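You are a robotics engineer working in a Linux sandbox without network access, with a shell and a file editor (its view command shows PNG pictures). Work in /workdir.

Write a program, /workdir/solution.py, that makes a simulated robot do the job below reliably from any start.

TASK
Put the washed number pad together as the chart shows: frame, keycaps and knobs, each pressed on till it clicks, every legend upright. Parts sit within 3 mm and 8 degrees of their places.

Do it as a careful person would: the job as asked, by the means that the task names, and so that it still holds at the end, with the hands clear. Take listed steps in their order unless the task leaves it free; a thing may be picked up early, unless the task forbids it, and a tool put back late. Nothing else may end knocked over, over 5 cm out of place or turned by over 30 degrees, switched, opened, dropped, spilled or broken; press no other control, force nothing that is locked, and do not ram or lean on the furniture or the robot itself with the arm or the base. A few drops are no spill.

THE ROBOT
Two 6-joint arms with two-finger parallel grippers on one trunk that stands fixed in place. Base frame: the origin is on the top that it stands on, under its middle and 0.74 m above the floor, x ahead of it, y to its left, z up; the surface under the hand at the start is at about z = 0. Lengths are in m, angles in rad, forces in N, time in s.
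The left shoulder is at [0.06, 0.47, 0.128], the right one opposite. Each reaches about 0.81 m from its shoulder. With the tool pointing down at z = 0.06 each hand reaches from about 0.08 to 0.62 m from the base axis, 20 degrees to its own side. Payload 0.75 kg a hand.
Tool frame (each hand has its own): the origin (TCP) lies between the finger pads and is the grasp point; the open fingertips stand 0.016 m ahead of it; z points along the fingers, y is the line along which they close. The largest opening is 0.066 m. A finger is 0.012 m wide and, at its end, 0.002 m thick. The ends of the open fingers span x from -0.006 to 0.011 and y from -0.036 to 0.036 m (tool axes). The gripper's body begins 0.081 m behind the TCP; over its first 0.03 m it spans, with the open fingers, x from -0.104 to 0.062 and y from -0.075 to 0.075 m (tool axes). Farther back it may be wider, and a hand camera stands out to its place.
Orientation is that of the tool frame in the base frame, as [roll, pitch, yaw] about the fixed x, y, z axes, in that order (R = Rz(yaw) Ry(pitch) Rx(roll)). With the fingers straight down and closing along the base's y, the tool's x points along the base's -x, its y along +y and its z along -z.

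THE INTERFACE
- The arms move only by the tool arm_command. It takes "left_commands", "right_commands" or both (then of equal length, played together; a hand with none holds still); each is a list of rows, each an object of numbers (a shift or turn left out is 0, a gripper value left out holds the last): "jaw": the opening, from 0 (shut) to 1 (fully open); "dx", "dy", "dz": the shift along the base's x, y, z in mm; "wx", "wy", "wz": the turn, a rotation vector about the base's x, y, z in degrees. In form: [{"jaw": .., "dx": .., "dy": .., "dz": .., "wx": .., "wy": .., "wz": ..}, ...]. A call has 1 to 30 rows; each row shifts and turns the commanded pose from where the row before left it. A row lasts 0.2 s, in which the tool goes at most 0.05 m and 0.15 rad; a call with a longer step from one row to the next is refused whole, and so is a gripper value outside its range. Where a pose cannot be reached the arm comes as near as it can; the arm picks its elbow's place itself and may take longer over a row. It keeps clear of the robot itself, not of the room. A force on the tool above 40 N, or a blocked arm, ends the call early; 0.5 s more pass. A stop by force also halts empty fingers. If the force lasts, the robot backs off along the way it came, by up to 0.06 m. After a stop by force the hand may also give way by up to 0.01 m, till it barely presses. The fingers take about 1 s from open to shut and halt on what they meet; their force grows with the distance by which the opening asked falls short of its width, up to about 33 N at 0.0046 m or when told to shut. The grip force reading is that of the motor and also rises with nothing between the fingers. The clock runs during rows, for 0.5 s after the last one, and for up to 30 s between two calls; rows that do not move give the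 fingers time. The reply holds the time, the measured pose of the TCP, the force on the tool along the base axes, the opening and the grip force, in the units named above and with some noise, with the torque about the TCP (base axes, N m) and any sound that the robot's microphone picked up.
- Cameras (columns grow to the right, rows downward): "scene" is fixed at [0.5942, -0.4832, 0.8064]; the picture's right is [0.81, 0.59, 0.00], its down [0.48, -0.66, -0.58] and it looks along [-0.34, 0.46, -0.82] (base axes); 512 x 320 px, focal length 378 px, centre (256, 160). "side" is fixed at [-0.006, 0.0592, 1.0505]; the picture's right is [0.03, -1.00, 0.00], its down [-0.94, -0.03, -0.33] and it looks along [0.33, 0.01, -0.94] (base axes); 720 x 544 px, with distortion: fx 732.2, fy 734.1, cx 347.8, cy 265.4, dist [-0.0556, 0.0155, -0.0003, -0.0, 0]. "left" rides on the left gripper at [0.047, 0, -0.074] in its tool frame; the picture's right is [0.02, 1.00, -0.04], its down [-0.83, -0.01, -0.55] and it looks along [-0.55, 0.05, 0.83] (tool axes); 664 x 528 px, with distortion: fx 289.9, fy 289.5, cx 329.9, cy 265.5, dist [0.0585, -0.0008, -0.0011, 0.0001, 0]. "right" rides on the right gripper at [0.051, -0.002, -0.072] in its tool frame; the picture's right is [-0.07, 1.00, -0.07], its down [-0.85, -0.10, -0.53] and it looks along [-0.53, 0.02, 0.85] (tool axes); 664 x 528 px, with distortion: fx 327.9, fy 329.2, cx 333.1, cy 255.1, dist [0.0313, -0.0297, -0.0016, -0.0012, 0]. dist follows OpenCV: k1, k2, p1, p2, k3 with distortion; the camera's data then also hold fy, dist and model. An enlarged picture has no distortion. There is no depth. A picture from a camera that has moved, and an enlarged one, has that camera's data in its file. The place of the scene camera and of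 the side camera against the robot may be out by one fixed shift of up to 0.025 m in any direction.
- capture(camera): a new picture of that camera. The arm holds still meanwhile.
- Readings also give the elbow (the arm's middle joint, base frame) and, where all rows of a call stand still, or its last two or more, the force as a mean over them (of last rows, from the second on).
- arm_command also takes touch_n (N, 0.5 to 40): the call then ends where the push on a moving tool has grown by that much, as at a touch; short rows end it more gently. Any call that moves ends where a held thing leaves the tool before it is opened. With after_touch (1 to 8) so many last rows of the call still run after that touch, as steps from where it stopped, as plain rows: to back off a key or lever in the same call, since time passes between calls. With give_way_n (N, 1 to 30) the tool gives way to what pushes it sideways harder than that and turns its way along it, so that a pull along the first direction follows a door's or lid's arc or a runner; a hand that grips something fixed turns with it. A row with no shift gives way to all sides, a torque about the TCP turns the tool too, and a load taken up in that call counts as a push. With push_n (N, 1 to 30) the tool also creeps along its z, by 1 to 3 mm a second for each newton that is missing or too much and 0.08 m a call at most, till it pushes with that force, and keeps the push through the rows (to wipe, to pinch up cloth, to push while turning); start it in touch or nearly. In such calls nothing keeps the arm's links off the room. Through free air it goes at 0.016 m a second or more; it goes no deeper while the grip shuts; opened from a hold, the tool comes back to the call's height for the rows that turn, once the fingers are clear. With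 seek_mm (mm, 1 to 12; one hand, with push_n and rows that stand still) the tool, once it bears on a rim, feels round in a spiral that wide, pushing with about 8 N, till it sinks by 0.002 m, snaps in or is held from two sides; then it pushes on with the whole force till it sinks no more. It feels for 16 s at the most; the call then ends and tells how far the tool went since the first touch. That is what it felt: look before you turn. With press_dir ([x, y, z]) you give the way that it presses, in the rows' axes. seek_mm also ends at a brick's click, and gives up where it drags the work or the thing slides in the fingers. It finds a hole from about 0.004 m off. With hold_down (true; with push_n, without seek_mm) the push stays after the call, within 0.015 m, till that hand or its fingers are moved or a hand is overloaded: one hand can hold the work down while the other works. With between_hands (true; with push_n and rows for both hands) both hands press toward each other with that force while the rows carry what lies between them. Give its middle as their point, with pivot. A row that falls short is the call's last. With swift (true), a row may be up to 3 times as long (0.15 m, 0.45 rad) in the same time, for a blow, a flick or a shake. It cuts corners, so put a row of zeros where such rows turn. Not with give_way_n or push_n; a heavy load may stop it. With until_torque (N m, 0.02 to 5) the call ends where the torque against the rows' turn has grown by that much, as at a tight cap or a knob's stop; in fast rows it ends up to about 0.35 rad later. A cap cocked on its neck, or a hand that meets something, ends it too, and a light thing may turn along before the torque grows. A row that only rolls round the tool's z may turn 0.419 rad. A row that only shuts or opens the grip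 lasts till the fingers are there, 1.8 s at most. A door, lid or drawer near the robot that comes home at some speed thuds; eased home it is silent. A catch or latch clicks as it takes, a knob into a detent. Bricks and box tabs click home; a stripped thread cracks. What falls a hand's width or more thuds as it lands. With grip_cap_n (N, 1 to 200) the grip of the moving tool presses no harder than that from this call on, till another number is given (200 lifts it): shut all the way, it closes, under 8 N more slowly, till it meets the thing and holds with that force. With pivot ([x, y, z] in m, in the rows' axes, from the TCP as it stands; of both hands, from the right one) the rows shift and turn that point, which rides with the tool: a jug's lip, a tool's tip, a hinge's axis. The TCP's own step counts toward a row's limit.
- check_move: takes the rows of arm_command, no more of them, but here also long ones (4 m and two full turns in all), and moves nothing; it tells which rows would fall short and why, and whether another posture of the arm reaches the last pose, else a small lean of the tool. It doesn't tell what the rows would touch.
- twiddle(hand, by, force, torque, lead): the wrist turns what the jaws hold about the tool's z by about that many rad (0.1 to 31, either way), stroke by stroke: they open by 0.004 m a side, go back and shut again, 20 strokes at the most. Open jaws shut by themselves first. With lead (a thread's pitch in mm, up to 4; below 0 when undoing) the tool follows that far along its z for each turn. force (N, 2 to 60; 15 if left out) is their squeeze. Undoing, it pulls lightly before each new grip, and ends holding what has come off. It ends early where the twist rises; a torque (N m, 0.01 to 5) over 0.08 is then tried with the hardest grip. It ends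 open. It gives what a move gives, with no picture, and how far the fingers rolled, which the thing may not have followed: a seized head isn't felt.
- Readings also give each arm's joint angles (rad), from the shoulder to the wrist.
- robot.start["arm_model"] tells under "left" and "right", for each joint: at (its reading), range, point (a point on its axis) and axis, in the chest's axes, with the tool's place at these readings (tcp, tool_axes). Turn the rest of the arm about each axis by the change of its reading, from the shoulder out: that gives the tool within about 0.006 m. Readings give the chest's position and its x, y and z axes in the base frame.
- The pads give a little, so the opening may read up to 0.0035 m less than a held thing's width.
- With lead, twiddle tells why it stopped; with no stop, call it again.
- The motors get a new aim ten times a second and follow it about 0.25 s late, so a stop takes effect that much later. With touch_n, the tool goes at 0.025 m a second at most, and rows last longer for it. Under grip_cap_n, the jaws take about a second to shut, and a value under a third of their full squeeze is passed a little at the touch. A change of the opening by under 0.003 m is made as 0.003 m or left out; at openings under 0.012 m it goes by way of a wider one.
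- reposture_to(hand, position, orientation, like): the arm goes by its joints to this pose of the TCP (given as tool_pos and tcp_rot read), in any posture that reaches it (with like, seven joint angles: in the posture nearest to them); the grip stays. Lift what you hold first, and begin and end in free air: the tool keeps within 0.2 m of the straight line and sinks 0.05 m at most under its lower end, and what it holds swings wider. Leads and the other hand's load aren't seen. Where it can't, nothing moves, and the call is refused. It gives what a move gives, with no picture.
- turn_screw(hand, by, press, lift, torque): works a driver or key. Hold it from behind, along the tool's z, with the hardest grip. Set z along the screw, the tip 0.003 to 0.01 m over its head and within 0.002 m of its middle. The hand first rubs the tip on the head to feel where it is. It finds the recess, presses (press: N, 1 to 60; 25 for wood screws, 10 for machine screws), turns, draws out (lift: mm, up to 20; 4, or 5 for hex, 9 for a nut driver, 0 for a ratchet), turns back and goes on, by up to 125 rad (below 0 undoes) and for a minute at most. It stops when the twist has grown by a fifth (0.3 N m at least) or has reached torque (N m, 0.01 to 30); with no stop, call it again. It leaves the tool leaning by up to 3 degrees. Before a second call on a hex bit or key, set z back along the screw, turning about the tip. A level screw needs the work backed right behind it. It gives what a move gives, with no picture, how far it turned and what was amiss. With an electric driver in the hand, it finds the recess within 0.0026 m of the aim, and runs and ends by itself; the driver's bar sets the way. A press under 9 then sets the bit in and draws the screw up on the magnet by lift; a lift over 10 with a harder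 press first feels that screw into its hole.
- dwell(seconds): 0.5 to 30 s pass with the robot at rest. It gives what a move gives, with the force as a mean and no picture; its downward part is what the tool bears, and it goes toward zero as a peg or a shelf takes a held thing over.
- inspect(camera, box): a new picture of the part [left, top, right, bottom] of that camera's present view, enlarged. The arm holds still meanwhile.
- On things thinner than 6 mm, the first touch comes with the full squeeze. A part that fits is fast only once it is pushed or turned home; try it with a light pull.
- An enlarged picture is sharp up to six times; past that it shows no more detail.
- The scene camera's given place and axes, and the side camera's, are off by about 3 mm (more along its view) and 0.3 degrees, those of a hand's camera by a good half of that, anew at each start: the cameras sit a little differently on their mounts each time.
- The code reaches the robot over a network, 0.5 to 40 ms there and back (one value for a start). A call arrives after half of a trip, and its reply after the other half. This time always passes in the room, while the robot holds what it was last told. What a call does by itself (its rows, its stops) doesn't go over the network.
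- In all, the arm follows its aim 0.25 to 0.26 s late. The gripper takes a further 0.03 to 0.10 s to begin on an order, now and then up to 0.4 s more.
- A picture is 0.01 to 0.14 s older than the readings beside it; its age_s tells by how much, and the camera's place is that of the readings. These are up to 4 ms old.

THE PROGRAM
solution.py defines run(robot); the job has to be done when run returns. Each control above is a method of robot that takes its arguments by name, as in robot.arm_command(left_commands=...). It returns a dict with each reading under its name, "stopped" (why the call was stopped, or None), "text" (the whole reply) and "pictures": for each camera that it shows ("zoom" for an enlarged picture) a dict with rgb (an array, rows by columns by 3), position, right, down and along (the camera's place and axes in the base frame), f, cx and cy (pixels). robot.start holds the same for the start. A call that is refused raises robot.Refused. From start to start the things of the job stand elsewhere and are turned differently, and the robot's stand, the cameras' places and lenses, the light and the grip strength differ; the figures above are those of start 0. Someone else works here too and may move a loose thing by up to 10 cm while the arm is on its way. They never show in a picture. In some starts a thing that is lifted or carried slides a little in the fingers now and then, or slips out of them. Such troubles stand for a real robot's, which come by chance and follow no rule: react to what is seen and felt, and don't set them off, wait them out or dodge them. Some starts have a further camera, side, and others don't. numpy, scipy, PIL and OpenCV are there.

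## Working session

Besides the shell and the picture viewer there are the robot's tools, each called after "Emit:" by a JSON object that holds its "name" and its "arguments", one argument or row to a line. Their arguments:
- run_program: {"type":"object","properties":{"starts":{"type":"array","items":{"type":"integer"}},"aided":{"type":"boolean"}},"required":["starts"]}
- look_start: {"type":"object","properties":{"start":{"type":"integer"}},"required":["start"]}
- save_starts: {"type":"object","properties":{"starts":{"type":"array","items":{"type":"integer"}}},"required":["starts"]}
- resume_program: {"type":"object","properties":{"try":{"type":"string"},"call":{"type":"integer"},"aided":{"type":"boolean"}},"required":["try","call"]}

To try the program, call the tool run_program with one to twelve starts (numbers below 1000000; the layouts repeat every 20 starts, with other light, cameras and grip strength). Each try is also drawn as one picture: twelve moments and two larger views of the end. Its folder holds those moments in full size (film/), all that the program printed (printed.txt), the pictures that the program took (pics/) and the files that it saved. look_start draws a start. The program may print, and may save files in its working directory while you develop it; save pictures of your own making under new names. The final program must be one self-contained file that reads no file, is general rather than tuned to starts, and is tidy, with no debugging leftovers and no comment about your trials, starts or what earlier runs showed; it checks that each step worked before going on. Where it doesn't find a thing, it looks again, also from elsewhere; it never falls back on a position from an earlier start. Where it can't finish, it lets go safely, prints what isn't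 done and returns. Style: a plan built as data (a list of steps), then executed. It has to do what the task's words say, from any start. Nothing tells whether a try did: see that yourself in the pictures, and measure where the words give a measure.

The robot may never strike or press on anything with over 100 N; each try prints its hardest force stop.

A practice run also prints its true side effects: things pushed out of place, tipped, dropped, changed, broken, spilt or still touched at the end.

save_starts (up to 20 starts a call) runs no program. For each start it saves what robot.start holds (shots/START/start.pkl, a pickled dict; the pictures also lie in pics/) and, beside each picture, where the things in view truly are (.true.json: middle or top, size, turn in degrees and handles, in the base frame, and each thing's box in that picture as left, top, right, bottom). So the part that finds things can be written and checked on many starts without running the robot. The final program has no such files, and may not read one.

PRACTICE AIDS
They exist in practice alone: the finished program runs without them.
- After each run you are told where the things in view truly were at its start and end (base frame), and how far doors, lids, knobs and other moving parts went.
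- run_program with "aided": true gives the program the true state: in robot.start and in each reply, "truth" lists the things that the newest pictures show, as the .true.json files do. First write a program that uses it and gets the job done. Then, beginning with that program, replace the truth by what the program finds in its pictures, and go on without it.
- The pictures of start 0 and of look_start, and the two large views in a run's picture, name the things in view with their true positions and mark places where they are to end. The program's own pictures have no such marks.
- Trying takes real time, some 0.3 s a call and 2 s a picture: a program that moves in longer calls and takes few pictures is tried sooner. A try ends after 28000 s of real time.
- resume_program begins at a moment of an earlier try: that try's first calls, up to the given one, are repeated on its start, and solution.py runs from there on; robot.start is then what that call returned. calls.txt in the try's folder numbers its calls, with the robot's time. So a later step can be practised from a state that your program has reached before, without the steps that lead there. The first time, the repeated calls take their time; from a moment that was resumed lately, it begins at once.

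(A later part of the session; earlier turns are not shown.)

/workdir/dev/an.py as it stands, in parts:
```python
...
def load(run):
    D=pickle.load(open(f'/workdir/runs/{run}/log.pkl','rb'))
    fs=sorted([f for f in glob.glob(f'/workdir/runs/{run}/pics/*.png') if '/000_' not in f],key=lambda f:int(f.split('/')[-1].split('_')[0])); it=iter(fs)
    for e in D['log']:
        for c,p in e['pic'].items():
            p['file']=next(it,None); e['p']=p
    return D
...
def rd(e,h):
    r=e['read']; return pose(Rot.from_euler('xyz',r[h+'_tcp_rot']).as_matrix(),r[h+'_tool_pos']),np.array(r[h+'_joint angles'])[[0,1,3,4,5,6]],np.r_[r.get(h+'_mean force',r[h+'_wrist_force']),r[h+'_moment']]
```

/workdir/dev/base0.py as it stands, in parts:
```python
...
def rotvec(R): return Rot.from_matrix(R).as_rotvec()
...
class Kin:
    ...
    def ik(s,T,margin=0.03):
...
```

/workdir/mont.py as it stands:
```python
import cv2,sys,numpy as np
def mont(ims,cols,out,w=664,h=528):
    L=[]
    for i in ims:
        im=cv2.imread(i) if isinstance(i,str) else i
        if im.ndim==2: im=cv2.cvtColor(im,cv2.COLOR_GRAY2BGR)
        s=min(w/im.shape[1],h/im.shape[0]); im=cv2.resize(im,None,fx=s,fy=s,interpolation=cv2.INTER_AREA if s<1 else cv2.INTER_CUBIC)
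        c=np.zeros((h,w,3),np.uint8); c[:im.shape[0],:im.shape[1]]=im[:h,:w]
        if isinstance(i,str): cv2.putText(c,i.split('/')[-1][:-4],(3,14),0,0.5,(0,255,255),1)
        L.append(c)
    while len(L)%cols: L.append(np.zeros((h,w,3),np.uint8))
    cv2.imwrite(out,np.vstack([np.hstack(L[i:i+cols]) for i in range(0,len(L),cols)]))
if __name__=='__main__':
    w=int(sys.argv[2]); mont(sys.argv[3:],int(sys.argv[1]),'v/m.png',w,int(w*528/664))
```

Emit:
{"name": "run_program", "arguments": {
  "starts": [0,1,3,5]
}}

```text
start 0: the program ran to its end; ended at 420 s after 357 calls; force stops 0; side effects: none; picture: runs/004_start0/film.png
truly, at the start (base frame, m): number pad middle [0.43, 0.009, 0.019], turned -7.0 degrees; top frame middle [0.482, 0.345, 0.004], turned -153.0 degrees; num lock keycap middle [0.47, -0.195, 0.006], turned -10.0 degrees; divide keycap middle [0.313, 0.26, 0.006], turned 16.0 degrees; times keycap middle [0.332, -0.15, 0.006], turned -154.0 degrees; minus keycap middle [0.211, -0.18, 0.006], turned 72.0 degrees; seven keycap middle [0.422, -0.269, 0.006], turned -101.0 degrees; eight keycap middle [0.274, -0.046, 0.006], turned 155.0 degrees; nine keycap middle [0.323, 0.206, 0.006], turned 76.0 degrees; plus keycap middle [0.432, -0.133, 0.006], turned -164.0 degrees; four keycap middle [0.135, 0.372, 0.006], turned -36.0 degrees; five keycap middle [0.426, -0.311, 0.006], turned 9.0 degrees; six keycap middle [0.099, -0.069, 0.006], turned 157.0 degrees; one keycap middle [0.16, -0.241, 0.006], turned -111.0 degrees; two keycap middle [0.273, 0.105, 0.006], turned -130.0 degrees; three keycap middle [0.316, 0.139, 0.006], turned 134.0 degrees
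truly, at the end (base frame, m): number pad middle [0.43, 0.009, 0.019], turned -7.0 degrees; top frame middle [0.482, 0.345, 0.004], turned -153.0 degrees; num lock keycap middle [0.47, -0.195, 0.006], turned -10.0 degrees; divide keycap middle [0.313, 0.26, 0.006], turned 16.0 degrees; times keycap middle [0.332, -0.15, 0.006], turned -154.0 degrees; minus keycap middle [0.211, -0.18, 0.006], turned 72.0 degrees; seven keycap middle [0.422, -0.269, 0.006], turned -101.0 degrees; eight keycap middle [0.274, -0.046, 0.006], turned 155.0 degrees; nine keycap middle [0.323, 0.206, 0.006], turned 76.0 degrees; plus keycap middle [0.432, -0.133, 0.006], turned -164.0 degrees; four keycap middle [0.135, 0.372, 0.006], turned -36.0 degrees; five keycap middle [0.426, -0.311, 0.006], turned 9.0 degrees; six keycap middle [0.099, -0.069, 0.006], turned 157.0 degrees; one keycap middle [0.16, -0.241, 0.006], turned -111.0 degrees; two keycap middle [0.273, 0.105, 0.006], turned -130.0 degrees; three keycap middle [0.316, 0.139, 0.006], turned 134.0 degrees

start 1: the program ran to its end; ended at 429 s after 357 calls; force stops 0; side effects: none; picture: runs/004_start1/film.png
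truly, at the start (base frame, m): number pad middle [0.367, -0.011, 0.015], turned -10.0 degrees; top frame middle [0.406, 0.401, 0.0], turned -14.0 degrees; num lock keycap middle [0.262, 0.049, 0.002], turned -66.0 degrees; divide keycap middle [0.274, -0.056, 0.002], turned 76.0 degrees; times keycap middle [0.318, 0.106, 0.002], turned -96.0 degrees; minus keycap middle [0.456, 0.149, 0.002], turned 149.0 degrees; seven keycap middle [0.212, -0.166, 0.002], turned -136.0 degrees; eight keycap middle [0.247, -0.151, 0.002], turned 178.0 degrees; nine keycap middle [0.198, 0.104, 0.002], turned -135.0 degrees; plus keycap middle [0.328, -0.203, 0.002], turned 13.0 degrees; four keycap middle [0.273, 0.092, 0.002], turned -35.0 degrees; five keycap middle [0.278, -0.206, 0.002], turned -163.0 degrees; six keycap middle [0.212, 0.046, 0.002], turned -37.0 degrees; one keycap middle [0.311, -0.114, 0.002], turned 87.0 degrees; two keycap middle [0.236, 0.333, 0.002], turned 63.0 degrees; three keycap middle [0.139, -0.177, 0.002], turned -66.0 degrees
truly, at the end (base frame, m): number pad middle [0.367, -0.011, 0.015], turned -10.0 degrees; top frame middle [0.406, 0.401, 0.0], turned -14.0 degrees; num lock keycap middle [0.262, 0.049, 0.002], turned -66.0 degrees; divide keycap middle [0.274, -0.056, 0.002], turned 76.0 degrees; times keycap middle [0.318, 0.106, 0.002], turned -96.0 degrees; minus keycap middle [0.456, 0.149, 0.002], turned 149.0 degrees; seven keycap middle [0.212, -0.166, 0.002], turned -136.0 degrees; eight keycap middle [0.247, -0.151, 0.002], turned 178.0 degrees; nine keycap middle [0.198, 0.104, 0.002], turned -135.0 degrees; plus keycap middle [0.328, -0.203, 0.002], turned 13.0 degrees; four keycap middle [0.273, 0.092, 0.002], turned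 -35.0 degrees; five keycap middle [0.278, -0.206, 0.002], turned -163.0 degrees; six keycap middle [0.212, 0.046, 0.002], turned -37.0 degrees; one keycap middle [0.311, -0.114, 0.002], turned 87.0 degrees; two keycap middle [0.236, 0.333, 0.002], turned 63.0 degrees; three keycap middle [0.139, -0.177, 0.002], turned -66.0 degrees

start 3: the program ran to its end; ended at 425 s after 357 calls; force stops 0; side effects: none; picture: runs/004_start3/film.png
truly, at the start (base frame, m): number pad middle [0.405, -0.133, 0.016], turned 14.0 degrees; top frame middle [0.387, 0.088, 0.001], turned -97.0 degrees; num lock keycap middle [0.113, -0.334, 0.003], turned -65.0 degrees; divide keycap middle [0.342, 0.179, 0.003], turned 9.0 degrees; times keycap middle [0.35, -0.411, 0.003], turned -54.0 degrees; minus keycap middle [0.281, 0.192, 0.003], turned 115.0 degrees; seven keycap middle [0.262, -0.067, 0.003], turned -176.0 degrees; eight keycap middle [0.131, 0.304, 0.003], turned -143.0 degrees; nine keycap middle [0.399, -0.241, 0.003], turned 75.0 degrees; plus keycap middle [0.481, -0.105, 0.003], turned 113.0 degrees; four keycap middle [0.42, 0.165, 0.003], turned -27.0 degrees; five keycap middle [0.237, -0.167, 0.003], turned -160.0 degrees; six keycap middle [0.178, 0.182, 0.003], turned -41.0 degrees; one keycap middle [0.44, -0.385, 0.003], turned 37.0 degrees; two keycap middle [0.455, -0.429, 0.003], turned -140.0 degrees; three keycap middle [0.462, 0.154, 0.003], turned -94.0 degrees
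truly, at the end (base frame, m): number pad middle [0.405, -0.133, 0.016], turned 14.0 degrees; top frame middle [0.387, 0.088, 0.001], turned -97.0 degrees; num lock keycap middle [0.113, -0.334, 0.003], turned -65.0 degrees; divide keycap middle [0.342, 0.179, 0.003], turned 9.0 degrees; times keycap middle [0.35, -0.411, 0.003], turned -54.0 degrees; minus keycap middle [0.281, 0.192, 0.003], turned 115.0 degrees; seven keycap middle [0.262, -0.067, 0.003], turned -176.0 degrees; eight keycap middle [0.131, 0.304, 0.003], turned -143.0 degrees; nine keycap middle [0.399, -0.241, 0.003], turned 75.0 degrees; plus keycap middle [0.481, -0.105, 0.003], turned 113.0 degrees; four keycap middle [0.42, 0.165, 0.003], turned -27.0 degrees; five keycap middle [0.237, -0.167, 0.003], turned -160.0 degrees; six keycap middle [0.178, 0.182, 0.003], turned -41.0 degrees; one keycap middle [0.44, -0.385, 0.003], turned 37.0 degrees; two keycap middle [0.455, -0.429, 0.003], turned -140.0 degrees; three keycap middle [0.462, 0.154, 0.003], turned -94.0 degrees

start 5: the program ran to its end; ended at 424 s after 357 calls; force stops 0; side effects: none; picture: runs/004_start5/film.png
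truly, at the start (base frame, m): number pad middle [0.147, -0.284, 0.012], turned 86.0 degrees; top frame middle [0.459, 0.055, -0.003], turned 76.0 degrees; num lock keycap middle [0.362, -0.067, -0.001], turned -22.0 degrees; divide keycap middle [0.383, -0.133, -0.001], turned 146.0 degrees; times keycap middle [0.385, 0.343, -0.001], turned 123.0 degrees; minus keycap middle [0.266, -0.066, -0.001], turned -27.0 degrees; seven keycap middle [0.428, -0.205, -0.001], turned -159.0 degrees; eight keycap middle [0.377, -0.442, -0.001], turned -12.0 degrees; nine keycap middle [0.033, -0.324, -0.001], turned 129.0 degrees; plus keycap middle [0.239, 0.269, -0.001], turned 152.0 degrees; four keycap middle [0.384, -0.227, -0.001], turned -78.0 degrees; five keycap middle [0.297, -0.154, -0.001], turned -78.0 degrees; six keycap middle [0.258, -0.021, -0.001], turned 53.0 degrees; one keycap middle [0.393, -0.392, -0.001], turned 101.0 degrees; two keycap middle [0.222, 0.104, -0.001], turned 39.0 degrees; three keycap middle [0.312, -0.031, -0.001], turned -104.0 degrees
truly, at the end (base frame, m): number pad middle [0.147, -0.284, 0.012], turned 86.0 degrees; top frame middle [0.449, 0.06, -0.003], turned 73.0 degrees; num lock keycap middle [0.362, -0.067, -0.001], turned -22.0 degrees; divide keycap middle [0.383, -0.133, -0.001], turned 146.0 degrees; times keycap middle [0.385, 0.343, -0.001], turned 123.0 degrees; minus keycap middle [0.266, -0.066, -0.001], turned -27.0 degrees; seven keycap middle [0.393, -0.191, -0.001], turned 177.0 degrees; eight keycap middle [0.377, -0.442, -0.001], turned -12.0 degrees; nine keycap middle [0.033, -0.324, -0.001], turned 129.0 degrees; plus keycap middle [0.239, 0.269, -0.001], turned 152.0 degrees; four keycap middle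 [0.384, -0.227, -0.001], turned -78.0 degrees; five keycap middle [0.297, -0.154, -0.001], turned -78.0 degrees; six keycap middle [0.258, -0.021, -0.001], turned 53.0 degrees; one keycap middle [0.393, -0.392, -0.001], turned 101.0 degrees; two keycap middle [0.222, 0.104, -0.001], turned 39.0 degrees; three keycap middle [0.312, -0.031, -0.001], turned -104.0 degrees
```

```bash
cd /workdir/dev; python3 -c "import matplotlib" ; python3 - <<'EOF'
from an import *
D=load('004_start0')
for h in ('right',):
  K=Kin(D['start'],h); q0=None
  for e in D['log']:
    if e['tag'] and e['tag'].endswith('0.55'):
        T,q,F=rd(e,h); c=K.ik(e['cmd'][h]); 
        if q0 is None: q0=c
        print(e['tag'],np.degrees(c-q0).round(2),np.degrees(q-q0).round(2),np.degrees(q-c).round(2))
EOF
```

```text
tri1 0.55 [0. 0. 0. 0. 0. 0.] [-0.17 -0.8   2.05  0.91 -0.72 -0.22] [-0.17 -0.8   2.05  0.91 -0.72 -0.22]
tri1 0.55 [ 0.25  0.25 -0.25  0.25  0.25  0.25] [-0.17 -0.8   1.87  0.91 -0.72 -0.22] [-0.42 -1.05  2.12  0.66 -0.97 -0.47]
tri1 0.55 [ 0.5  0.5 -0.5  0.5  0.5  0.5] [-0.11 -0.4   1.47  1.31 -0.44 -0.16] [-0.61 -0.9   1.97  0.81 -0.94 -0.66]
tri1 0.55 [ 0.75  0.75 -0.75  0.75  0.75  0.75] [ 0.17  0.52 -0.02  1.37  0.65  0.12] [-0.58 -0.23  0.73  0.62 -0.1  -0.63]
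tri1 0.55 [ 1.  1. -1.  1.  1.  1.] [ 0.52  0.8  -0.42  1.77  1.05  0.47] [-0.48 -0.2   0.58  0.77  0.05 -0.53]
tri1 0.55 [ 1.25  1.25 -1.25  1.25  1.25  1.25] [ 0.8   0.8  -0.36  1.77  0.88  0.64] [-0.45 -0.44  0.89  0.52 -0.37 -0.61]
tri1 0.55 [ 1.5  1.5 -1.5  1.5  1.5  1.5] [ 0.97  0.8  -0.25  2.17  0.88  0.93] [-0.53 -0.69  1.25  0.67 -0.62 -0.57]
tri1 0.55 [ 1.75  1.75 -1.75  1.75  1.75  1.75] [ 1.32  0.92 -0.36  2.29  1.17  1.16] [-0.43 -0.83  1.39  0.54 -0.58 -0.59]
tri1 0.55 [ 2.  2. -2.  2.  2.  2.] [ 1.61  1.09 -0.42  2.69  1.4   1.56] [-0.4  -0.91  1.58  0.69 -0.6  -0.44]
tri1 0.55 [ 1.75  1.75 -1.75  1.75  1.75  1.75] [ 1.61  1.38 -0.93  2.57  1.8   1.56] [-0.15 -0.37  0.81  0.82  0.05 -0.19]
tri1 0.55 [ 1.5  1.5 -1.5  1.5  1.5  1.5] [ 1.38  1.38 -0.93  2.57  1.8   1.33] [-0.12 -0.12  0.56  1.07  0.3  -0.17]
tri1 0.55 [ 1.25  1.25 -1.25  1.25  1.25  1.25] [ 1.2   1.38 -0.93  2.    1.28  1.16] [-0.05  0.13  0.31  0.75  0.03 -0.09]
tri1 0.55 [ 1.  1. -1.  1.  1.  1.] [ 0.8   1.38 -0.82  1.88  1.05  0.75] [-0.2   0.38  0.18  0.88  0.05 -0.25]
tri1 0.55 [ 0.75  0.75 -0.75  0.75  0.75  0.75] [ 0.52  1.38 -0.93  1.77  1.4   0.47] [-0.23  0.63 -0.18  1.02  0.65 -0.28]
tri1 0.55 [ 0.5  0.5 -0.5  0.5  0.5  0.5] [ 0.17  1.38 -0.82  1.6   1.17  0.12] [-0.33  0.88 -0.32  1.1   0.67 -0.38]
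tri1 0.55 [ 0.25  0.25 -0.25  0.25  0.25  0.25] [ 0.12  1.38 -0.82  1.31  0.76 -0.05] [-0.13  1.13 -0.57  1.06  0.52 -0.3 ]
tri1 0.55 [0. 0. 0. 0. 0. 0.] [-0.17  1.38 -0.25  1.08  0.36 -0.22] [-0.17  1.38 -0.25  1.08  0.36 -0.22]
tri1 0.55 [-0.25 -0.25  0.25 -0.25 -0.25 -0.25] [-0.57  1.38 -0.25  1.08  0.36 -0.56] [-0.32  1.63 -0.5   1.33  0.61 -0.31]
tri1 0.55 [-0.5 -0.5  0.5 -0.5 -0.5 -0.5] [-0.92  1.32  0.38  0.8  -0.21 -0.85] [-0.42  1.82 -0.12  1.3   0.29 -0.35]
tri1 0.55 [-0.75 -0.75  0.75 -0.75 -0.75 -0.75] [-1.09  1.38  0.38  0.51 -0.21 -1.14] [-0.34  2.13 -0.36  1.26  0.54 -0.39]
tri1 0.55 [-1. -1.  1. -1. -1. -1.] [-1.2   1.21  0.67 -0.12 -0.5  -1.37] [-0.2   2.2  -0.33  0.88  0.5  -0.37]
tri1 0.55 [-1.25 -1.25  1.25 -1.25 -1.25 -1.25] [-1.6   0.8   1.36 -0.12 -1.13 -1.65] [-0.35  2.05  0.11  1.13  0.12 -0.4 ]
tri1 0.55 [-1.5 -1.5  1.5 -1.5 -1.5 -1.5] [-1.89  0.69  1.36 -0.12 -1.24 -1.94] [-0.39  2.19 -0.14  1.38  0.26 -0.44]
tri1 0.55 [-1.75 -1.75  1.75 -1.75 -1.75 -1.75] [-2.18 -0.11  2.27 -0.52 -1.81 -2.17] [-0.43  1.64  0.53  1.23 -0.06 -0.42]
tri1 0.55 [-2. -2.  2. -2. -2. -2.] [-2.41 -0.11  2.16 -0.69 -1.53 -2.34] [-0.41  1.89  0.16  1.3   0.47 -0.34]
tri1 0.55 [-1.75 -1.75  1.75 -1.75 -1.75 -1.75] [-2.29 -0.11  2.05 -0.69 -1.53 -2.34] [-0.54  1.64  0.3   1.05  0.22 -0.59]
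tri1 0.55 [-1.5 -1.5  1.5 -1.5 -1.5 -1.5] [-1.89 -0.11  2.05 -0.69 -1.7  -1.94] [-0.39  1.39  0.55  0.8  -0.2  -0.44]
tri1 0.55 [-1.25 -1.25  1.25 -1.25 -1.25 -1.25] [-1.72 -0.11  2.05 -0.69 -1.53 -1.65] [-0.47  1.14  0.8   0.55 -0.28 -0.4 ]
tri1 0.55 [-1. -1.  1. -1. -1. -1.] [-1.49 -0.11  1.87 -0.41 -1.24 -1.42] [-0.49  0.89  0.88  0.59 -0.24 -0.42]
tri1 0.55 [-0.75 -0.75  0.75 -0.75 -0.75 -0.75] [-1.32 -0.11  1.47 -0.12 -0.9  -1.37] [-0.57  0.64  0.72  0.63 -0.15 -0.62]
tri1 0.55 [-0.5 -0.5  0.5 -0.5 -0.5 -0.5] [-1.09  0.    0.96  0.28 -0.21 -1.14] [-0.59  0.5   0.46  0.78  0.29 -0.64]
tri1 0.55 [-0.25 -0.25  0.25 -0.25 -0.25 -0.25] [-0.69  0.    0.96  0.28 -0.21 -0.74] [-0.44  0.25  0.71  0.53  0.04 -0.49]
tri1 0.55 [0. 0. 0. 0. 0. 0.] [-0.51  0.    0.96  0.68 -0.21 -0.56] [-0.51  0.    0.96  0.68 -0.21 -0.56]
tri1 0.55 [ 0.25  0.25 -0.25  0.25  0.25  0.25] [-0.17  0.    0.96  0.97 -0.44 -0.22] [-0.42 -0.25  1.21  0.72 -0.69 -0.47]
tri1 0.55 [ 0.5  0.5 -0.5  0.5  0.5  0.5] [-0.11  0.    0.79  1.37  0.19 -0.05] [-0.61 -0.5   1.28  0.87 -0.31 -0.55]
tri1 0.55 [ 0.75  0.75 -0.75  0.75  0.75  0.75] [0.29 0.12 0.67 1.37 0.25 0.24] [-0.46 -0.63  1.42  0.62 -0.5  -0.51]
tri3 0.55 [0. 0. 0. 0. 0. 0.] [-0.29  0.17  0.27  1.2   0.36 -0.22] [-0.29  0.17  0.27  1.2   0.36 -0.22]
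tri3 0.55 [ 0.25  0.25 -0.25  0.25  0.25  0.25] [-0.29  0.17  0.27  1.2   0.25 -0.22] [-0.54 -0.08  0.52  0.95 -0.   -0.47]
tri3 0.55 [ 0.5  0.5 -0.5  0.5  0.5  0.5] [0.   0.17 0.27 1.31 0.19 0.07] [-0.5  -0.33  0.77  0.81 -0.31 -0.43]
tri3 0.55 [ 0.75  0.75 -0.75  0.75  0.75  0.75] [ 0.12  0.17  0.56  1.6  -0.04  0.12] [-0.63 -0.58  1.3   0.85 -0.79 -0.63]
tri3 0.55 [ 1.  1. -1.  1.  1.  1.] [0.4  0.4  0.38 1.71 0.65 0.47] [-0.6  -0.6   1.38  0.71 -0.35 -0.53]
tri3 0.55 [ 1.25  1.25 -1.25  1.25  1.25  1.25] [ 0.8   0.98 -0.53  2.11  1.17  0.87] [-0.45 -0.27  0.72  0.86 -0.08 -0.38]
tri3 0.55 [ 1.5  1.5 -1.5  1.5  1.5  1.5] [ 0.97  0.98 -0.53  2.11  1.05  1.16] [-0.53 -0.52  0.96  0.61 -0.45 -0.34]
tri3 0.55 [ 1.75  1.75 -1.75  1.75  1.75  1.75] [ 1.38  1.21 -0.53  2.29  1.28  1.56] [-0.37 -0.54  1.21  0.54 -0.47 -0.19]
tri3 0.55 [ 2.  2. -2.  2.  2.  2.] [ 1.61  1.21 -0.53  2.69  1.4   1.67] [-0.4  -0.79  1.46  0.69 -0.6  -0.33]
tri3 0.55 [ 1.75  1.75 -1.75  1.75  1.75  1.75] [ 1.61  1.21 -0.53  2.69  1.45  1.67] [-0.15 -0.54  1.21  0.94 -0.3  -0.08]
tri3 0.55 [ 1.5  1.5 -1.5  1.5  1.5  1.5] [ 1.38  1.21 -0.53  2.51  1.17  1.56] [-0.12 -0.29  0.96  1.02 -0.33  0.06]
tri3 0.55 [ 1.25  1.25 -1.25  1.25  1.25  1.25] [ 1.09  1.21 -0.53  2.4   0.99  1.27] [-0.16 -0.04  0.72  1.15 -0.25  0.02]
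tri3 0.55 [ 1.  1. -1.  1.  1.  1.] [ 0.8   1.21 -0.53  2.17  0.99  0.87] [-0.2   0.21  0.47  1.17 -0.01 -0.13]
tri3 0.55 [ 0.75  0.75 -0.75  0.75  0.75  0.75] [ 0.52  1.21 -0.53  2.11  0.99  0.64] [-0.23  0.46  0.22  1.36  0.24 -0.11]
tri3 0.55 [ 0.5  0.5 -0.5  0.5  0.5  0.5] [ 0.52  1.21 -0.42  1.48  0.76  0.52] [0.02 0.71 0.08 0.98 0.27 0.02]
tri3 0.55 [ 0.25  0.25 -0.25  0.25  0.25  0.25] [0.12 1.09 0.44 1.2  0.25 0.24] [-0.13  0.84  0.69  0.95 -0.   -0.01]
tri3 0.55 [0. 0. 0. 0. 0. 0.] [-0.29  1.09  0.56  1.2   0.08 -0.16] [-0.29  1.09  0.56  1.2   0.08 -0.16]
tri3 0.55 [-0.25 -0.25  0.25 -0.25 -0.25 -0.25] [-0.4   1.09  0.56  0.91 -0.09 -0.33] [-0.15  1.34  0.31  1.16  0.16 -0.08]
tri3 0.55 [-0.5 -0.5  0.5 -0.5 -0.5 -0.5] [-0.69  1.09  0.67  0.57 -0.21 -0.56] [-0.19  1.59  0.17  1.07  0.29 -0.06]
tri3 0.55 [-0.75 -0.75  0.75 -0.75 -0.75 -0.75] [-0.92  1.09  0.44  0.28 -0.09 -0.74] [-0.17  1.84 -0.31  1.03  0.65  0.01]
tri3 0.55 [-1. -1.  1. -1. -1. -1.] [-1.32  1.09  0.56 -0.01 -0.44 -1.14] [-0.32  2.09 -0.44  0.99  0.56 -0.14]
tri3 0.55 [-1.25 -1.25  1.25 -1.25 -1.25 -1.25] [-1.6   0.69  1.19 -0.01 -0.9  -1.54] [-0.35  1.94 -0.06  1.24  0.35 -0.29]
tri3 0.55 [-1.5 -1.5  1.5 -1.5 -1.5 -1.5] [-1.72  0.69  1.19 -0.58 -0.9  -1.54] [-0.22  2.19 -0.31  0.92  0.6  -0.04]
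tri3 0.55 [-1.75 -1.75  1.75 -1.75 -1.75 -1.75] [-1.89  0.69  1.19 -0.58 -0.84 -1.77] [-0.14  2.44 -0.56  1.17  0.91 -0.02]
tri3 0.55 [-2. -2.  2. -2. -2. -2.] [-2.18  0.52  1.19 -0.92 -1.01 -1.94] [-0.18  2.52 -0.81  1.07  0.99  0.06]
tri3 0.55 [-1.75 -1.75  1.75 -1.75 -1.75 -1.75] [-2.18  0.17  1.76 -0.92 -1.41 -1.94] [-0.43  1.92  0.01  0.83  0.34 -0.19]
tri3 0.55 [-1.5 -1.5  1.5 -1.5 -1.5 -1.5] [-2.12  0.12  1.99 -0.69 -1.64 -1.94] [-0.62  1.62  0.49  0.8  -0.14 -0.44]
tri3 0.55 [-1.25 -1.25  1.25 -1.25 -1.25 -1.25] [-1.78  0.17  1.64 -0.52 -1.24 -1.77] [-0.53  1.42  0.4   0.73  0.01 -0.52]
tri3 0.55 [-1. -1.  1. -1. -1. -1.] [-1.6   0.17  0.96 -0.29 -0.5  -1.54] [-0.6   1.17 -0.04  0.71  0.5  -0.54]
tri3 0.55 [-0.75 -0.75  0.75 -0.75 -0.75 -0.75] [-1.32  0.17  0.96 -0.01 -0.5  -1.25] [-0.57  0.92  0.21  0.74  0.25 -0.5 ]
tri3 0.55 [-0.5 -0.5  0.5 -0.5 -0.5 -0.5] [-0.92  0.17  1.07 -0.01 -0.84 -0.85] [-0.42  0.67  0.57  0.49 -0.34 -0.35]
tri3 0.55 [-0.25 -0.25  0.25 -0.25 -0.25 -0.25] [-0.69  0.17  0.79  0.28 -0.44 -0.62] [-0.44  0.42  0.54  0.53 -0.19 -0.37]
tri3 0.55 [0. 0. 0. 0. 0. 0.] [-0.51  0.17  0.79  0.68 -0.32 -0.45] [-0.51  0.17  0.79  0.68 -0.32 -0.45]
tri3 0.55 [ 0.25  0.25 -0.25  0.25  0.25  0.25] [-0.17  0.17  0.79  0.97 -0.04 -0.16] [-0.42 -0.08  1.03  0.72 -0.29 -0.41]
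tri3 0.55 [ 0.5  0.5 -0.5  0.5  0.5  0.5] [0.12 0.17 0.56 1.08 0.25 0.07] [-0.38 -0.33  1.06  0.58 -0.25 -0.43]
tri3 0.55 [ 0.75  0.75 -0.75  0.75  0.75  0.75] [ 0.29  0.52 -0.13  1.48  0.88  0.12] [-0.46 -0.23  0.62  0.73  0.13 -0.63]
rnd 0.55 [ 0.52  1.23  0.49 -1.96  1.36  0.67] [ 0.29  0.8   0.38 -0.92  1.28  0.12] [-0.23 -0.43 -0.11  1.03 -0.08 -0.55]
dwell 0.55 [ 0.52  1.23  0.49 -1.96  1.36  0.67] [ 0.29  0.8   0.56 -0.92  1.28  0.12] [-0.23 -0.43  0.06  1.03 -0.08 -0.55]
rnd 0.55 [-0.81  0.87  0.55  0.44  0.04  0.82] [-0.92  0.8   0.79  1.08  0.19  0.24] [-0.11 -0.07  0.24  0.64  0.15 -0.58]
rnd 0.55 [-1.1  -0.24 -0.72  0.9   0.06 -0.44] [-1.37  0.92 -0.02  1.71  0.19 -0.62] [-0.27  1.16  0.71  0.81  0.13 -0.18]
rnd 0.55 [-1.17 -0.39  0.01 -0.41  1.94  1.51] [-1.37  0.8   0.67  0.68  1.4   0.87] [-0.2   1.19  0.66  1.1  -0.55 -0.64]
rnd 0.55 [-4.07 -2.83 -0.26 -0.63  0.32  0.33] [-4.18 -1.2   0.56  0.28  0.19  0.12] [-0.11  1.63  0.82  0.91 -0.13 -0.2 ]
rnd 0.55 [ 3.18 -1.67 -0.56  3.06  0.97  0.99] [ 2.69 -1.09 -0.02  3.77  0.88  0.35] [-0.48  0.58  0.55  0.71 -0.09 -0.64]
rnd 0.55 [-0.77 -2.47  0.25  0.16 -1.84 -1.03] [-0.97 -1.2   0.38  1.48 -1.41 -1.37] [-0.2   1.27  0.13  1.32  0.43 -0.34]
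rnd 0.55 [-0.11 -1.42 -0.15  0.14  0.05 -0.76] [-0.51 -1.2   0.38  1.08 -0.5  -1.37] [-0.41  0.22  0.53  0.94 -0.55 -0.61]
rnd 0.55 [ 0.89  1.34  0.48 -1.23  1.1  -0.75] [ 0.4   0.4   1.36 -0.12  0.59 -1.25] [-0.49 -0.93  0.88  1.11 -0.51 -0.5 ]
dwell 0.55 [ 0.89  1.34  0.48 -1.23  1.1  -0.75] [ 0.4   0.4   1.47 -0.12  0.59 -1.25] [-0.49 -0.93  0.99  1.11 -0.51 -0.5 ]
rnd 0.55 [ 1.32 -1.61  1.37 -0.03 -1.87 -0.47] [ 0.97  0.29  1.47  0.57 -1.64 -0.96] [-0.34  1.9   0.1   0.6   0.23 -0.49]
rnd 0.55 [ 0.08  0.41 -1.47 -1.66  0.3  -0.7 ] [-0.11  0.29  0.67 -0.41 -0.72 -1.02] [-0.19 -0.12  2.14  1.25 -1.02 -0.32]
rnd 0.55 [ 0.35  1.14 -2.47  0.38  1.84 -0.45] [-0.11  0.58 -1.33  1.2   1.57 -1.02] [-0.47 -0.56  1.14  0.81 -0.27 -0.58]
rnd 0.55 [-1.22  1.13  0.38  1.35 -0.52 -2.22] [-1.49  0.69  0.56  2.11 -0.44 -2.45] [-0.27 -0.44  0.18  0.77  0.08 -0.23]
rnd 0.55 [-0.17 -0.67  1.16  0.29 -2.45 -1.79] [-0.92  0.69  1.59  1.48 -2.21 -2.63] [-0.75  1.36  0.43  1.19  0.23 -0.83]
rnd 0.55 [ 1.33  1.02 -0.96 -0.    0.67  0.7 ] [0.8  0.69 0.04 0.97 0.25 0.07] [-0.52 -0.33  1.    0.97 -0.42 -0.64]
rnd 0.55 [ 1.31  0.39 -0.14 -0.39  1.58 -3.38] [ 0.8   0.69 -0.25  0.68  1.97 -3.54] [-0.51  0.3  -0.1   1.07  0.38 -0.17]
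rnd 0.55 [-0.21  0.05 -2.14  0.5  -0.98  1.29] [-0.29  0.69 -0.82  1.2  -1.01  0.52] [-0.08  0.64  1.32  0.7  -0.03 -0.77]
dwell 0.55 [-0.21  0.05 -2.14  0.5  -0.98  1.29] [-0.29  0.69 -0.93  1.2  -1.01  0.52] [-0.08  0.64  1.2   0.7  -0.03 -0.77]
rnd 0.55 [-0.19  1.    1.83  0.58 -1.31 -2.27] [-0.4   0.69  1.76  1.48 -1.13 -2.45] [-0.21 -0.32 -0.07  0.91  0.19 -0.18]
rnd 0.55 [ 2.63 -0.17 -1.03  0.22 -0.29  1.28] [ 2.29  0.69 -0.36  1.2  -0.44  0.87] [-0.34  0.86  0.67  0.98 -0.15 -0.41]
rnd 0.55 [ 0.05  0.02 -1.07  0.7  -1.55  1.  ] [-0.17  0.69 -0.53  1.6  -1.3   0.75] [-0.22  0.67  0.54  0.89  0.25 -0.24]
rnd 0.55 [ 2.29 -2.29 -3.7   0.93  3.82 -1.5 ] [ 1.72 -0.4  -2.54  1.77  3.4  -1.65] [-0.57  1.89  1.16  0.84 -0.42 -0.15]
rnd 0.55 [-1.88  0.88 -1.26 -0.76 -0.52  0.8 ] [-2.18 -0.23 -0.36  0.39 -0.61 -0.05] [-0.3  -1.11  0.9   1.15 -0.09 -0.85]
rnd 0.55 [-0.61  0.42 -0.27 -1.27 -0.48 -1.43] [-1.09  0.    0.56 -0.29 -0.84 -1.77] [-0.48 -0.41  0.82  0.97 -0.36 -0.34]
rnd 0.55 [ 0.01 -1.69 -1.64  2.19 -0.08 -0.08] [-0.51  0.   -1.85  2.92  0.25 -0.62] [-0.52  1.69 -0.21  0.73  0.33 -0.54]
rnd 0.55 [ 0.77 -0.63 -0.34  0.64  0.42 -1.74] [ 0.4   0.   -0.36  1.6   0.25 -1.82] [-0.37  0.63 -0.02  0.96 -0.17 -0.09]
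dwell 0.55 [ 0.77 -0.63 -0.34  0.64  0.42 -1.74] [ 0.4   0.   -0.36  1.6   0.25 -1.82] [-0.37  0.63 -0.02  0.96 -0.17 -0.09]
rnd 0.55 [ 1.25 -0.89 -1.58 -1.35 -0.59  2.44] [ 0.8   0.   -1.05 -0.29 -0.5   1.84] [-0.45  0.89  0.53  1.06  0.09 -0.6 ]
rnd 0.55 [-1.76  0.24 -3.2  -0.    1.35 -0.35] [-2.    0.   -2.37  0.91  1.05 -0.85] [-0.24 -0.24  0.84  0.91 -0.3  -0.5 ]
rnd 0.55 [-0.94  0.35  1.05  1.    2.96  0.31] [-1.49  0.    1.07  1.88  2.6  -0.22] [-0.54 -0.35  0.02  0.89 -0.36 -0.53]
rnd 0.55 [-0.89 -0.19 -0.11  0.16 -0.05  0.26] [-1.49  0.    0.27  1.2   0.59 -0.22] [-0.6   0.19  0.38  1.03  0.64 -0.48]
rnd 0.55 [-2.51  1.24 -0.86 -1.76  0.96  1.98] [-2.58  0.58  0.27 -0.69  0.36  1.44] [-0.07 -0.67  1.13  1.07 -0.59 -0.53]
rnd 0.55 [ 0.74  0.24 -1.4   4.31  1.32 -1.71] [ 0.17  0.69 -0.13  4.98  0.76 -1.82] [-0.57  0.45  1.26  0.67 -0.55 -0.12]
rnd 0.55 [-1.17  0.13 -2.33  0.25 -0.69  1.84] [-1.49  0.69 -2.14  1.48 -0.32  1.04] [-0.32  0.56  0.19  1.23  0.37 -0.8 ]
rnd 0.55 [ 1.44 -4.07  0.06 -2.43  1.67  0.25] [ 0.92 -1.77 -0.53 -1.21  1.8   0.12] [-0.53  2.29 -0.59  1.22  0.13 -0.13]
dwell 0.55 [ 1.44 -4.07  0.06 -2.43  1.67  0.25] [ 0.92 -1.77 -0.53 -1.21  1.8   0.12] [-0.53  2.29 -0.59  1.22  0.13 -0.13]
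rnd 0.55 [ 0.82 -1.6   2.74  3.03 -1.6   0.56] [ 0.69 -1.89  3.36  3.6  -1.93  0.07] [-0.13 -0.29  0.62  0.57 -0.33 -0.49]
rnd 0.55 [-1.01 -0.04 -1.9   2.8  -1.46 -0.44] [-1.32 -0.23 -1.56  3.72 -1.13 -0.74] [-0.31 -0.19  0.33  0.92  0.33 -0.29]
rnd 0.55 [ 0.75 -0.97 -0.36 -0.84 -0.2  -1.76] [ 0.   -0.11 -0.42  0.57 -0.32 -2.23] [-0.75  0.86 -0.06  1.41 -0.12 -0.47]
rnd 0.55 [-0.66 -0.31 -0.5   0.08 -0.44  1.13] [-0.8  -0.11  0.15  0.8  -0.5   0.47] [-0.14  0.2   0.65  0.71 -0.06 -0.66]
rnd 0.55 [-0.48 -0.21 -1.   -0.79 -1.9   0.78] [-0.92 -0.11 -0.42  0.51 -1.64  0.47] [-0.43  0.09  0.58  1.3   0.26 -0.31]
rnd 0.55 [-1.71 -1.12  0.54  0.61 -0.6  -3.03] [-1.89 -0.23  0.79  1.48 -0.32 -3.26] [-0.18  0.89  0.25  0.88  0.28 -0.23]
rnd 0.55 [ 0.63  0.39 -2.12  1.16 -1.05 -1.69] [ 0.12  0.29 -1.74  1.77 -0.9  -2.17] [-0.52 -0.1   0.38  0.61  0.16 -0.48]Traceback (most recent call last):
  File "<string>", line 1, in <module>
    import matplotlib
ModuleNotFoundError: No module named 'matplotlib'
```

```bash
cd /workdir/dev; python3 - <<'EOF'
from an import *
for run,h,r in (('004_start0','right','0.55'),('004_start1','left','0.38')):
  D=load(run)
  K=Kin(D['start'],h); C0=None
  for e in D['log']:
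    if e['tag'] in ('tri3 '+r,):
        T,q,F=rd(e,h); C=e['cmd'][h]
        if C0 is None: C0=C
        print(((C-C0)[:3,3]*1000).round(1),np.degrees(rotvec(C[:3,:3]@C0[:3,:3].T)).round(2),'err',((T-C)[:3,3]*1000).round(1),np.degrees(rotvec(T[:3,:3]@C[:3,:3].T)).round(2),e['read'][h+'_tcp_rot'],e['read']['t'])
EOF
```

```text
[0. 0. 0.] [0. 0. 0.] err [-2.5  1.3 -3.2] [ 1.17  0.84 -0.05] [3.121, -0.014, 3.14] 33.7
[-0.1  3.3 -1.1] [0.25 0.25 0.01] err [-2.  -2.  -2.1] [ 0.93  0.47 -0.06] [3.121, -0.012, 3.14] 35.2
[-0.3  6.5 -2.2] [0.5  0.5  0.01] err [-1.5 -2.7 -1. ] [ 0.68  0.11 -0.06] [3.121, -0.01, 3.14] 36.7
[-0.4  9.8 -3.3] [0.74 0.76 0.02] err [-1.6 -2.9 -1.5] [ 0.83 -0.03 -0.08] [3.114, -0.012, 3.14] 38.2
[-0.6 13.1 -4.3] [0.98 1.02 0.03] err [-3.  -3.1 -1. ] [ 0.71  0.34 -0.09] [3.112, -0.023, 3.14] 39.7
[-0.8 16.3 -5.4] [1.22 1.28 0.04] err [-2.1 -1.1 -1. ] [ 0.87  0.37 -0.11] [3.105, -0.028, 3.14] 41.2
[-1.  19.6 -6.5] [1.46 1.54 0.05] err [-1.5 -2.2 -0.1] [ 0.63 -0.01 -0.13] [3.105, -0.026, 3.14] 42.7
[-1.3 22.9 -7.5] [1.69 1.8  0.06] err [-2.3 -1.9 -0.7] [ 0.51  0.13 -0.14] [3.103, -0.033, 3.14] 44.2
[-1.6 26.1 -8.6] [1.93 2.07 0.07] err [-1.9 -1.9  0.6] [ 0.68 -0.02 -0.17] [3.096, -0.035, 3.14] 45.7
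[-1.3 22.9 -7.5] [1.69 1.8  0.06] err [-2.7  1.3 -0.5] [ 0.91  0.3  -0.16] [3.096, -0.036, 3.14] 47.2
[-1.  19.6 -6.5] [1.46 1.54 0.05] err [-2.2  2.3 -1.9] [ 1.03  0.27 -0.25] [3.098, -0.031, 3.138] 48.7
[-0.8 16.3 -5.4] [1.22 1.28 0.04] err [-1.5  2.6 -3.1] [ 1.1   0.36 -0.23] [3.101, -0.028, 3.138] 50.2
[-0.6 13.1 -4.3] [0.98 1.02 0.03] err [-1.6  1.8 -4.1] [ 1.22  0.62 -0.22] [3.103, -0.028, 3.138] 51.7
[-0.4  9.8 -3.3] [0.74 0.76 0.02] err [-1.5  2.5 -5.4] [ 1.24  0.88 -0.21] [3.107, -0.028, 3.138] 53.2
[-0.3  6.5 -2.2] [0.5  0.5  0.01] err [-1.2  2.8 -6.6] [ 1.02  0.96 -0.19] [3.115, -0.025, 3.138] 54.7
[-0.1  3.3 -1.1] [0.25 0.25 0.01] err [ -3.1   2.3 -12.4] [ 0.93  1.62 -0.06] [3.121, -0.032, 3.14] 56.2
[0. 0. 0.] [0. 0. 0.] err [ -2.8   1.6 -13.9] [ 1.18  1.87 -0.18] [3.121, -0.032, 3.138] 57.7
[ 0.1 -3.3  1.1] [-0.25 -0.25 -0.  ] err [ -2.3   2.1 -15.2] [ 1.14  1.78 -0.17] [3.126, -0.026, 3.138] 59.2
[ 0.2 -6.5  2.2] [-0.5  -0.5  -0.01] err [ -2.1   2.3 -16.1] [ 1.11  1.91 -0.16] [3.131, -0.024, 3.138] 60.7
[ 0.2 -9.8  3.3] [-0.76 -0.74 -0.01] err [ -2.2   2.2 -16.7] [ 1.13  2.21 -0.16] [3.135, -0.025, 3.138] 62.2
[  0.2 -13.1   4.4] [-1.02 -0.98 -0.01] err [ -1.2   1.  -17.9] [ 1.11  2.11 -0.16] [3.14, -0.019, 3.138] 63.7
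[  0.2 -16.4   5.5] [-1.28 -1.22 -0.01] err [ -1.6   0.8 -18.6] [ 1.37  2.18 -0.16] [3.14, -0.016, 3.138] 65.2
[  0.2 -19.6   6.6] [-1.54 -1.46 -0.01] err [ -1.7   1.7 -19.3] [ 0.93  2.42 -0.16] [-3.131, -0.016, 3.138] 66.8
[  0.2 -22.9   7.7] [-1.8  -1.7  -0.01] err [ -2.    2.6 -20.5] [ 1.19  2.77 -0.17] [-3.131, -0.018, 3.138] 68.2
[  0.1 -26.2   8.9] [-2.07 -1.93 -0.  ] err [ -1.7   2.6 -20.1] [ 1.18  2.65 -0.29] [-3.126, -0.012, 3.136] 69.8
[  0.2 -22.9   7.7] [-1.8  -1.7  -0.01] err [ -2.   -0.7 -18.6] [ 0.91  2.14 -0.17] [-3.126, -0.007, 3.138] 71.3
[  0.2 -19.6   6.6] [-1.54 -1.46 -0.01] err [ -2.   -3.1 -18.3] [ 0.87  2.01 -0.28] [-3.13, -0.009, 3.136] 72.8
[  0.2 -16.4   5.5] [-1.28 -1.22 -0.01] err [ -2.   -2.7 -15.4] [ 0.78  1.78 -0.16] [-3.133, -0.009, 3.138] 74.3
[  0.2 -13.1   4.4] [-1.02 -0.98 -0.01] err [ -2.2  -3.1 -11.4] [ 0.81  1.65 -0.15] [-3.138, -0.011, 3.138] 75.8
[ 0.2 -9.8  3.3] [-0.76 -0.74 -0.01] err [ -2.1  -2.8 -10.2] [ 0.78  1.35 -0.15] [-3.142, -0.01, 3.138] 77.3
[ 0.2 -6.5  2.2] [-0.5  -0.5  -0.01] err [-1.4 -1.8 -9.6] [ 0.47  0.94 -0.15] [-3.141, -0.007, 3.138] 78.8
[ 0.1 -3.3  1.1] [-0.25 -0.25 -0.  ] err [-1.6 -2.3 -7. ] [ 0.57  0.8  -0.15] [3.136, -0.009, 3.138] 80.3
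[0. 0. 0.] [0. 0. 0.] err [-1.3 -2.7 -5.8] [ 0.72  0.55 -0.16] [3.129, -0.009, 3.138] 81.8
[-0.1  3.3 -1.1] [0.25 0.25 0.01] err [-2.5 -1.9 -4.8] [ 0.75  0.59 -0.17] [3.124, -0.014, 3.138] 83.3
[-0.3  6.5 -2.2] [0.5  0.5  0.01] err [-2.5 -1.9 -2.8] [0.56 0.39 0.06] [3.123, -0.015, -3.141] 84.8
[-0.4  9.8 -3.3] [0.74 0.76 0.02] err [-2.3 -1.9 -0.9] [0.66 0.37 0.11] [3.117, -0.019, -3.14] 86.3
[0. 0. 0.] [0. 0. 0.] err [-2.  -1.9  1.2] [ 0.44 -0.39 -0.12] [3.14, 0.011, -2.443] 176.6
[-1.5 -2.  -0.4] [0.02 0.34 0.09] err [-0.7 -0.2  1.6] [ 0.42 -0.73 -0.21] [3.14, 0.011, -2.443] 178.1
[-3.  -4.  -0.9] [0.04 0.68 0.18] err [-1.6  1.4  2.2] [ 0.65 -0.56  0.1 ] [3.131, 0.007, -2.436] 179.7
[-4.6 -6.  -1.3] [0.06 1.03 0.26] err [-1.6  1.9  2.2] [ 0.73 -0.59  0.07] [3.126, 0.004, -2.435] 181.2
[-6.1 -8.  -1.7] [0.09 1.37 0.35] err [-1.8  1.3  3.4] [ 0.71 -0.93 -0.19] [3.126, 0.004, -2.438] 182.7
[-7.7 -9.9 -2.2] [0.12 1.71 0.44] err [-1.9  2.8  2.5] [ 0.82 -1.   -0.22] [3.121, 0.002, -2.437] 184.3
[ -9.3 -11.9  -2.6] [0.15 2.05 0.52] err [-2.4  1.3  2.5] [ 0.61 -0.59 -0.08] [3.115, -0.01, -2.433] 185.8
[-10.9 -13.8  -3. ] [0.18 2.39 0.6 ] err [-1.9  2.   2.6] [ 0.64 -0.57 -0.06] [3.11, -0.014, -2.431] 187.3
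[-12.5 -15.8  -3.4] [0.22 2.74 0.68] err [-1.3  1.7  2. ] [ 0.69 -0.84 -0.26] [3.108, -0.014, -2.433] 188.9
[-10.9 -13.8  -3. ] [0.18 2.39 0.6 ] err [-2.4  0.1  1.6] [ 0.73 -0.5  -0.17] [3.108, -0.014, -2.433] 190.4
[ -9.3 -11.9  -2.6] [0.15 2.05 0.52] err [-2.3 -1.7  1.1] [ 0.57 -0.47 -0.08] [3.114, -0.012, -2.433] 191.9
[-7.7 -9.9 -2.2] [0.12 1.71 0.44] err [-2.1 -2.1  0.7] [ 0.79 -0.35 -0.11] [3.114, -0.007, -2.435] 193.5
[-6.1 -8.  -1.7] [0.09 1.37 0.35] err [-2.4 -3.1 -0.8] [ 0.81 -0.17  0.09] [3.116, -0.005, -2.433] 195.0
[-4.6 -6.  -1.3] [0.06 1.03 0.26] err [-1.6 -2.1 -2.9] [ 1.05 -0.17  0.07] [3.117, 0.002, -2.435] 196.5
[-3.  -4.  -0.9] [0.04 0.68 0.18] err [-1.9 -2.7 -3.5] [1.07 0.18 0.27] [3.117, 0.002, -2.433] 198.1
[-1.5 -2.  -0.4] [0.02 0.34 0.09] err [-2.5 -2.9 -5. ] [1.49 0.32 0.26] [3.114, 0.009, -2.435] 199.6
[0. 0. 0.] [0. 0. 0.] err [-1.5 -2.4 -6.5] [ 1.57  0.49 -0.05] [3.115, 0.012, -2.442] 201.1
[1.5 2.  0.4] [-0.02 -0.34 -0.09] err [-0.7 -1.8 -6.1] [ 1.58  0.3  -0.07] [3.121, 0.019, -2.444] 202.6
[3.  4.  0.9] [-0.03 -0.68 -0.18] err [-1.8 -1.2 -6.2] [1.64 0.68 0.14] [3.12, 0.019, -2.442] 204.2
[4.4 6.  1.3] [-0.04 -1.02 -0.27] err [-1.3 -2.3 -6.5] [1.72 0.4  0.18] [3.126, 0.028, -2.443] 205.7
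[5.9 8.1 1.8] [-0.05 -1.37 -0.37] err [-0.3 -0.8 -5.3] [ 1.42  0.48 -0.19] [3.133, 0.028, -2.451] 207.2
[ 7.3 10.1  2.2] [-0.05 -1.71 -0.46] err [-1.1 -0.4 -6.1] [ 1.53  0.24 -0.03] [3.138, 0.037, -2.45] 208.8
[ 8.7 12.1  2.6] [-0.05 -2.05 -0.56] err [-2.2 -1.4 -6.4] [1.54 0.58 0.13] [3.138, 0.037, -2.449] 210.3
[10.1 14.2  3.1] [-0.05 -2.39 -0.65] err [-1.7 -0.4 -6.2] [1.44 0.39 0.1 ] [-3.138, 0.043, -2.451] 211.8
[11.5 16.2  3.5] [-0.05 -2.73 -0.75] err [-1.8 -1.2 -6.4] [ 1.44  0.72 -0.08] [-3.138, 0.043, -2.456] 213.4
[10.1 14.2  3.1] [-0.05 -2.39 -0.65] err [-0.9 -0.3 -5.9] [ 1.42  0.22 -0.25] [-3.136, 0.045, -2.457] 214.9
[ 8.7 12.1  2.6] [-0.05 -2.05 -0.56] err [-0.4  1.  -5.3] [ 1.39 -0.07  0.11] [-3.136, 0.044, -2.449] 216.4
[ 7.3 10.1  2.2] [-0.05 -1.71 -0.46] err [-3.   1.  -4.9] [1.2  0.26 0.13] [-3.141, 0.033, -2.447] 218.0
[5.9 8.1 1.8] [-0.05 -1.37 -0.37] err [-1.8  2.7 -4.5] [ 1.2  -0.08 -0.08] [-3.141, 0.033, -2.449] 219.5
[4.4 6.  1.3] [-0.04 -1.02 -0.27] err [-2.5  2.7 -2.7] [ 1.3  -0.18 -0.12] [3.138, 0.031, -2.448] 221.0
[3.  4.  0.9] [-0.03 -0.68 -0.18] err [-3.4  1.5 -1.5] [ 0.87 -0.27  0.01] [3.141, 0.023, -2.444] 222.6
[1.5 2.  0.4] [-0.02 -0.34 -0.09] err [-2.4  1.4  0.1] [ 0.52 -0.59 -0.03] [-3.138, 0.019, -2.443] 224.1
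[0. 0. 0.] [0. 0. 0.] err [-1.5  1.6  1. ] [ 0.59 -0.57 -0.06] [3.14, 0.015, -2.442] 225.6
[-1.5 -2.  -0.4] [0.02 0.34 0.09] err [-1.6  2.2  0.9] [ 0.69 -0.88 -0.32] [3.138, 0.016, -2.445] 227.2
[-3.  -4.  -0.9] [0.04 0.68 0.18] err [-1.7  2.5  0.8] [ 0.75 -0.86  0.1 ] [3.133, 0.012, -2.436] 228.7
[-4.6 -6.  -1.3] [0.06 1.03 0.26] err [-1.2  2.1  1.1] [ 0.79 -0.92 -0.04] [3.129, 0.009, -2.437] 230.2
```

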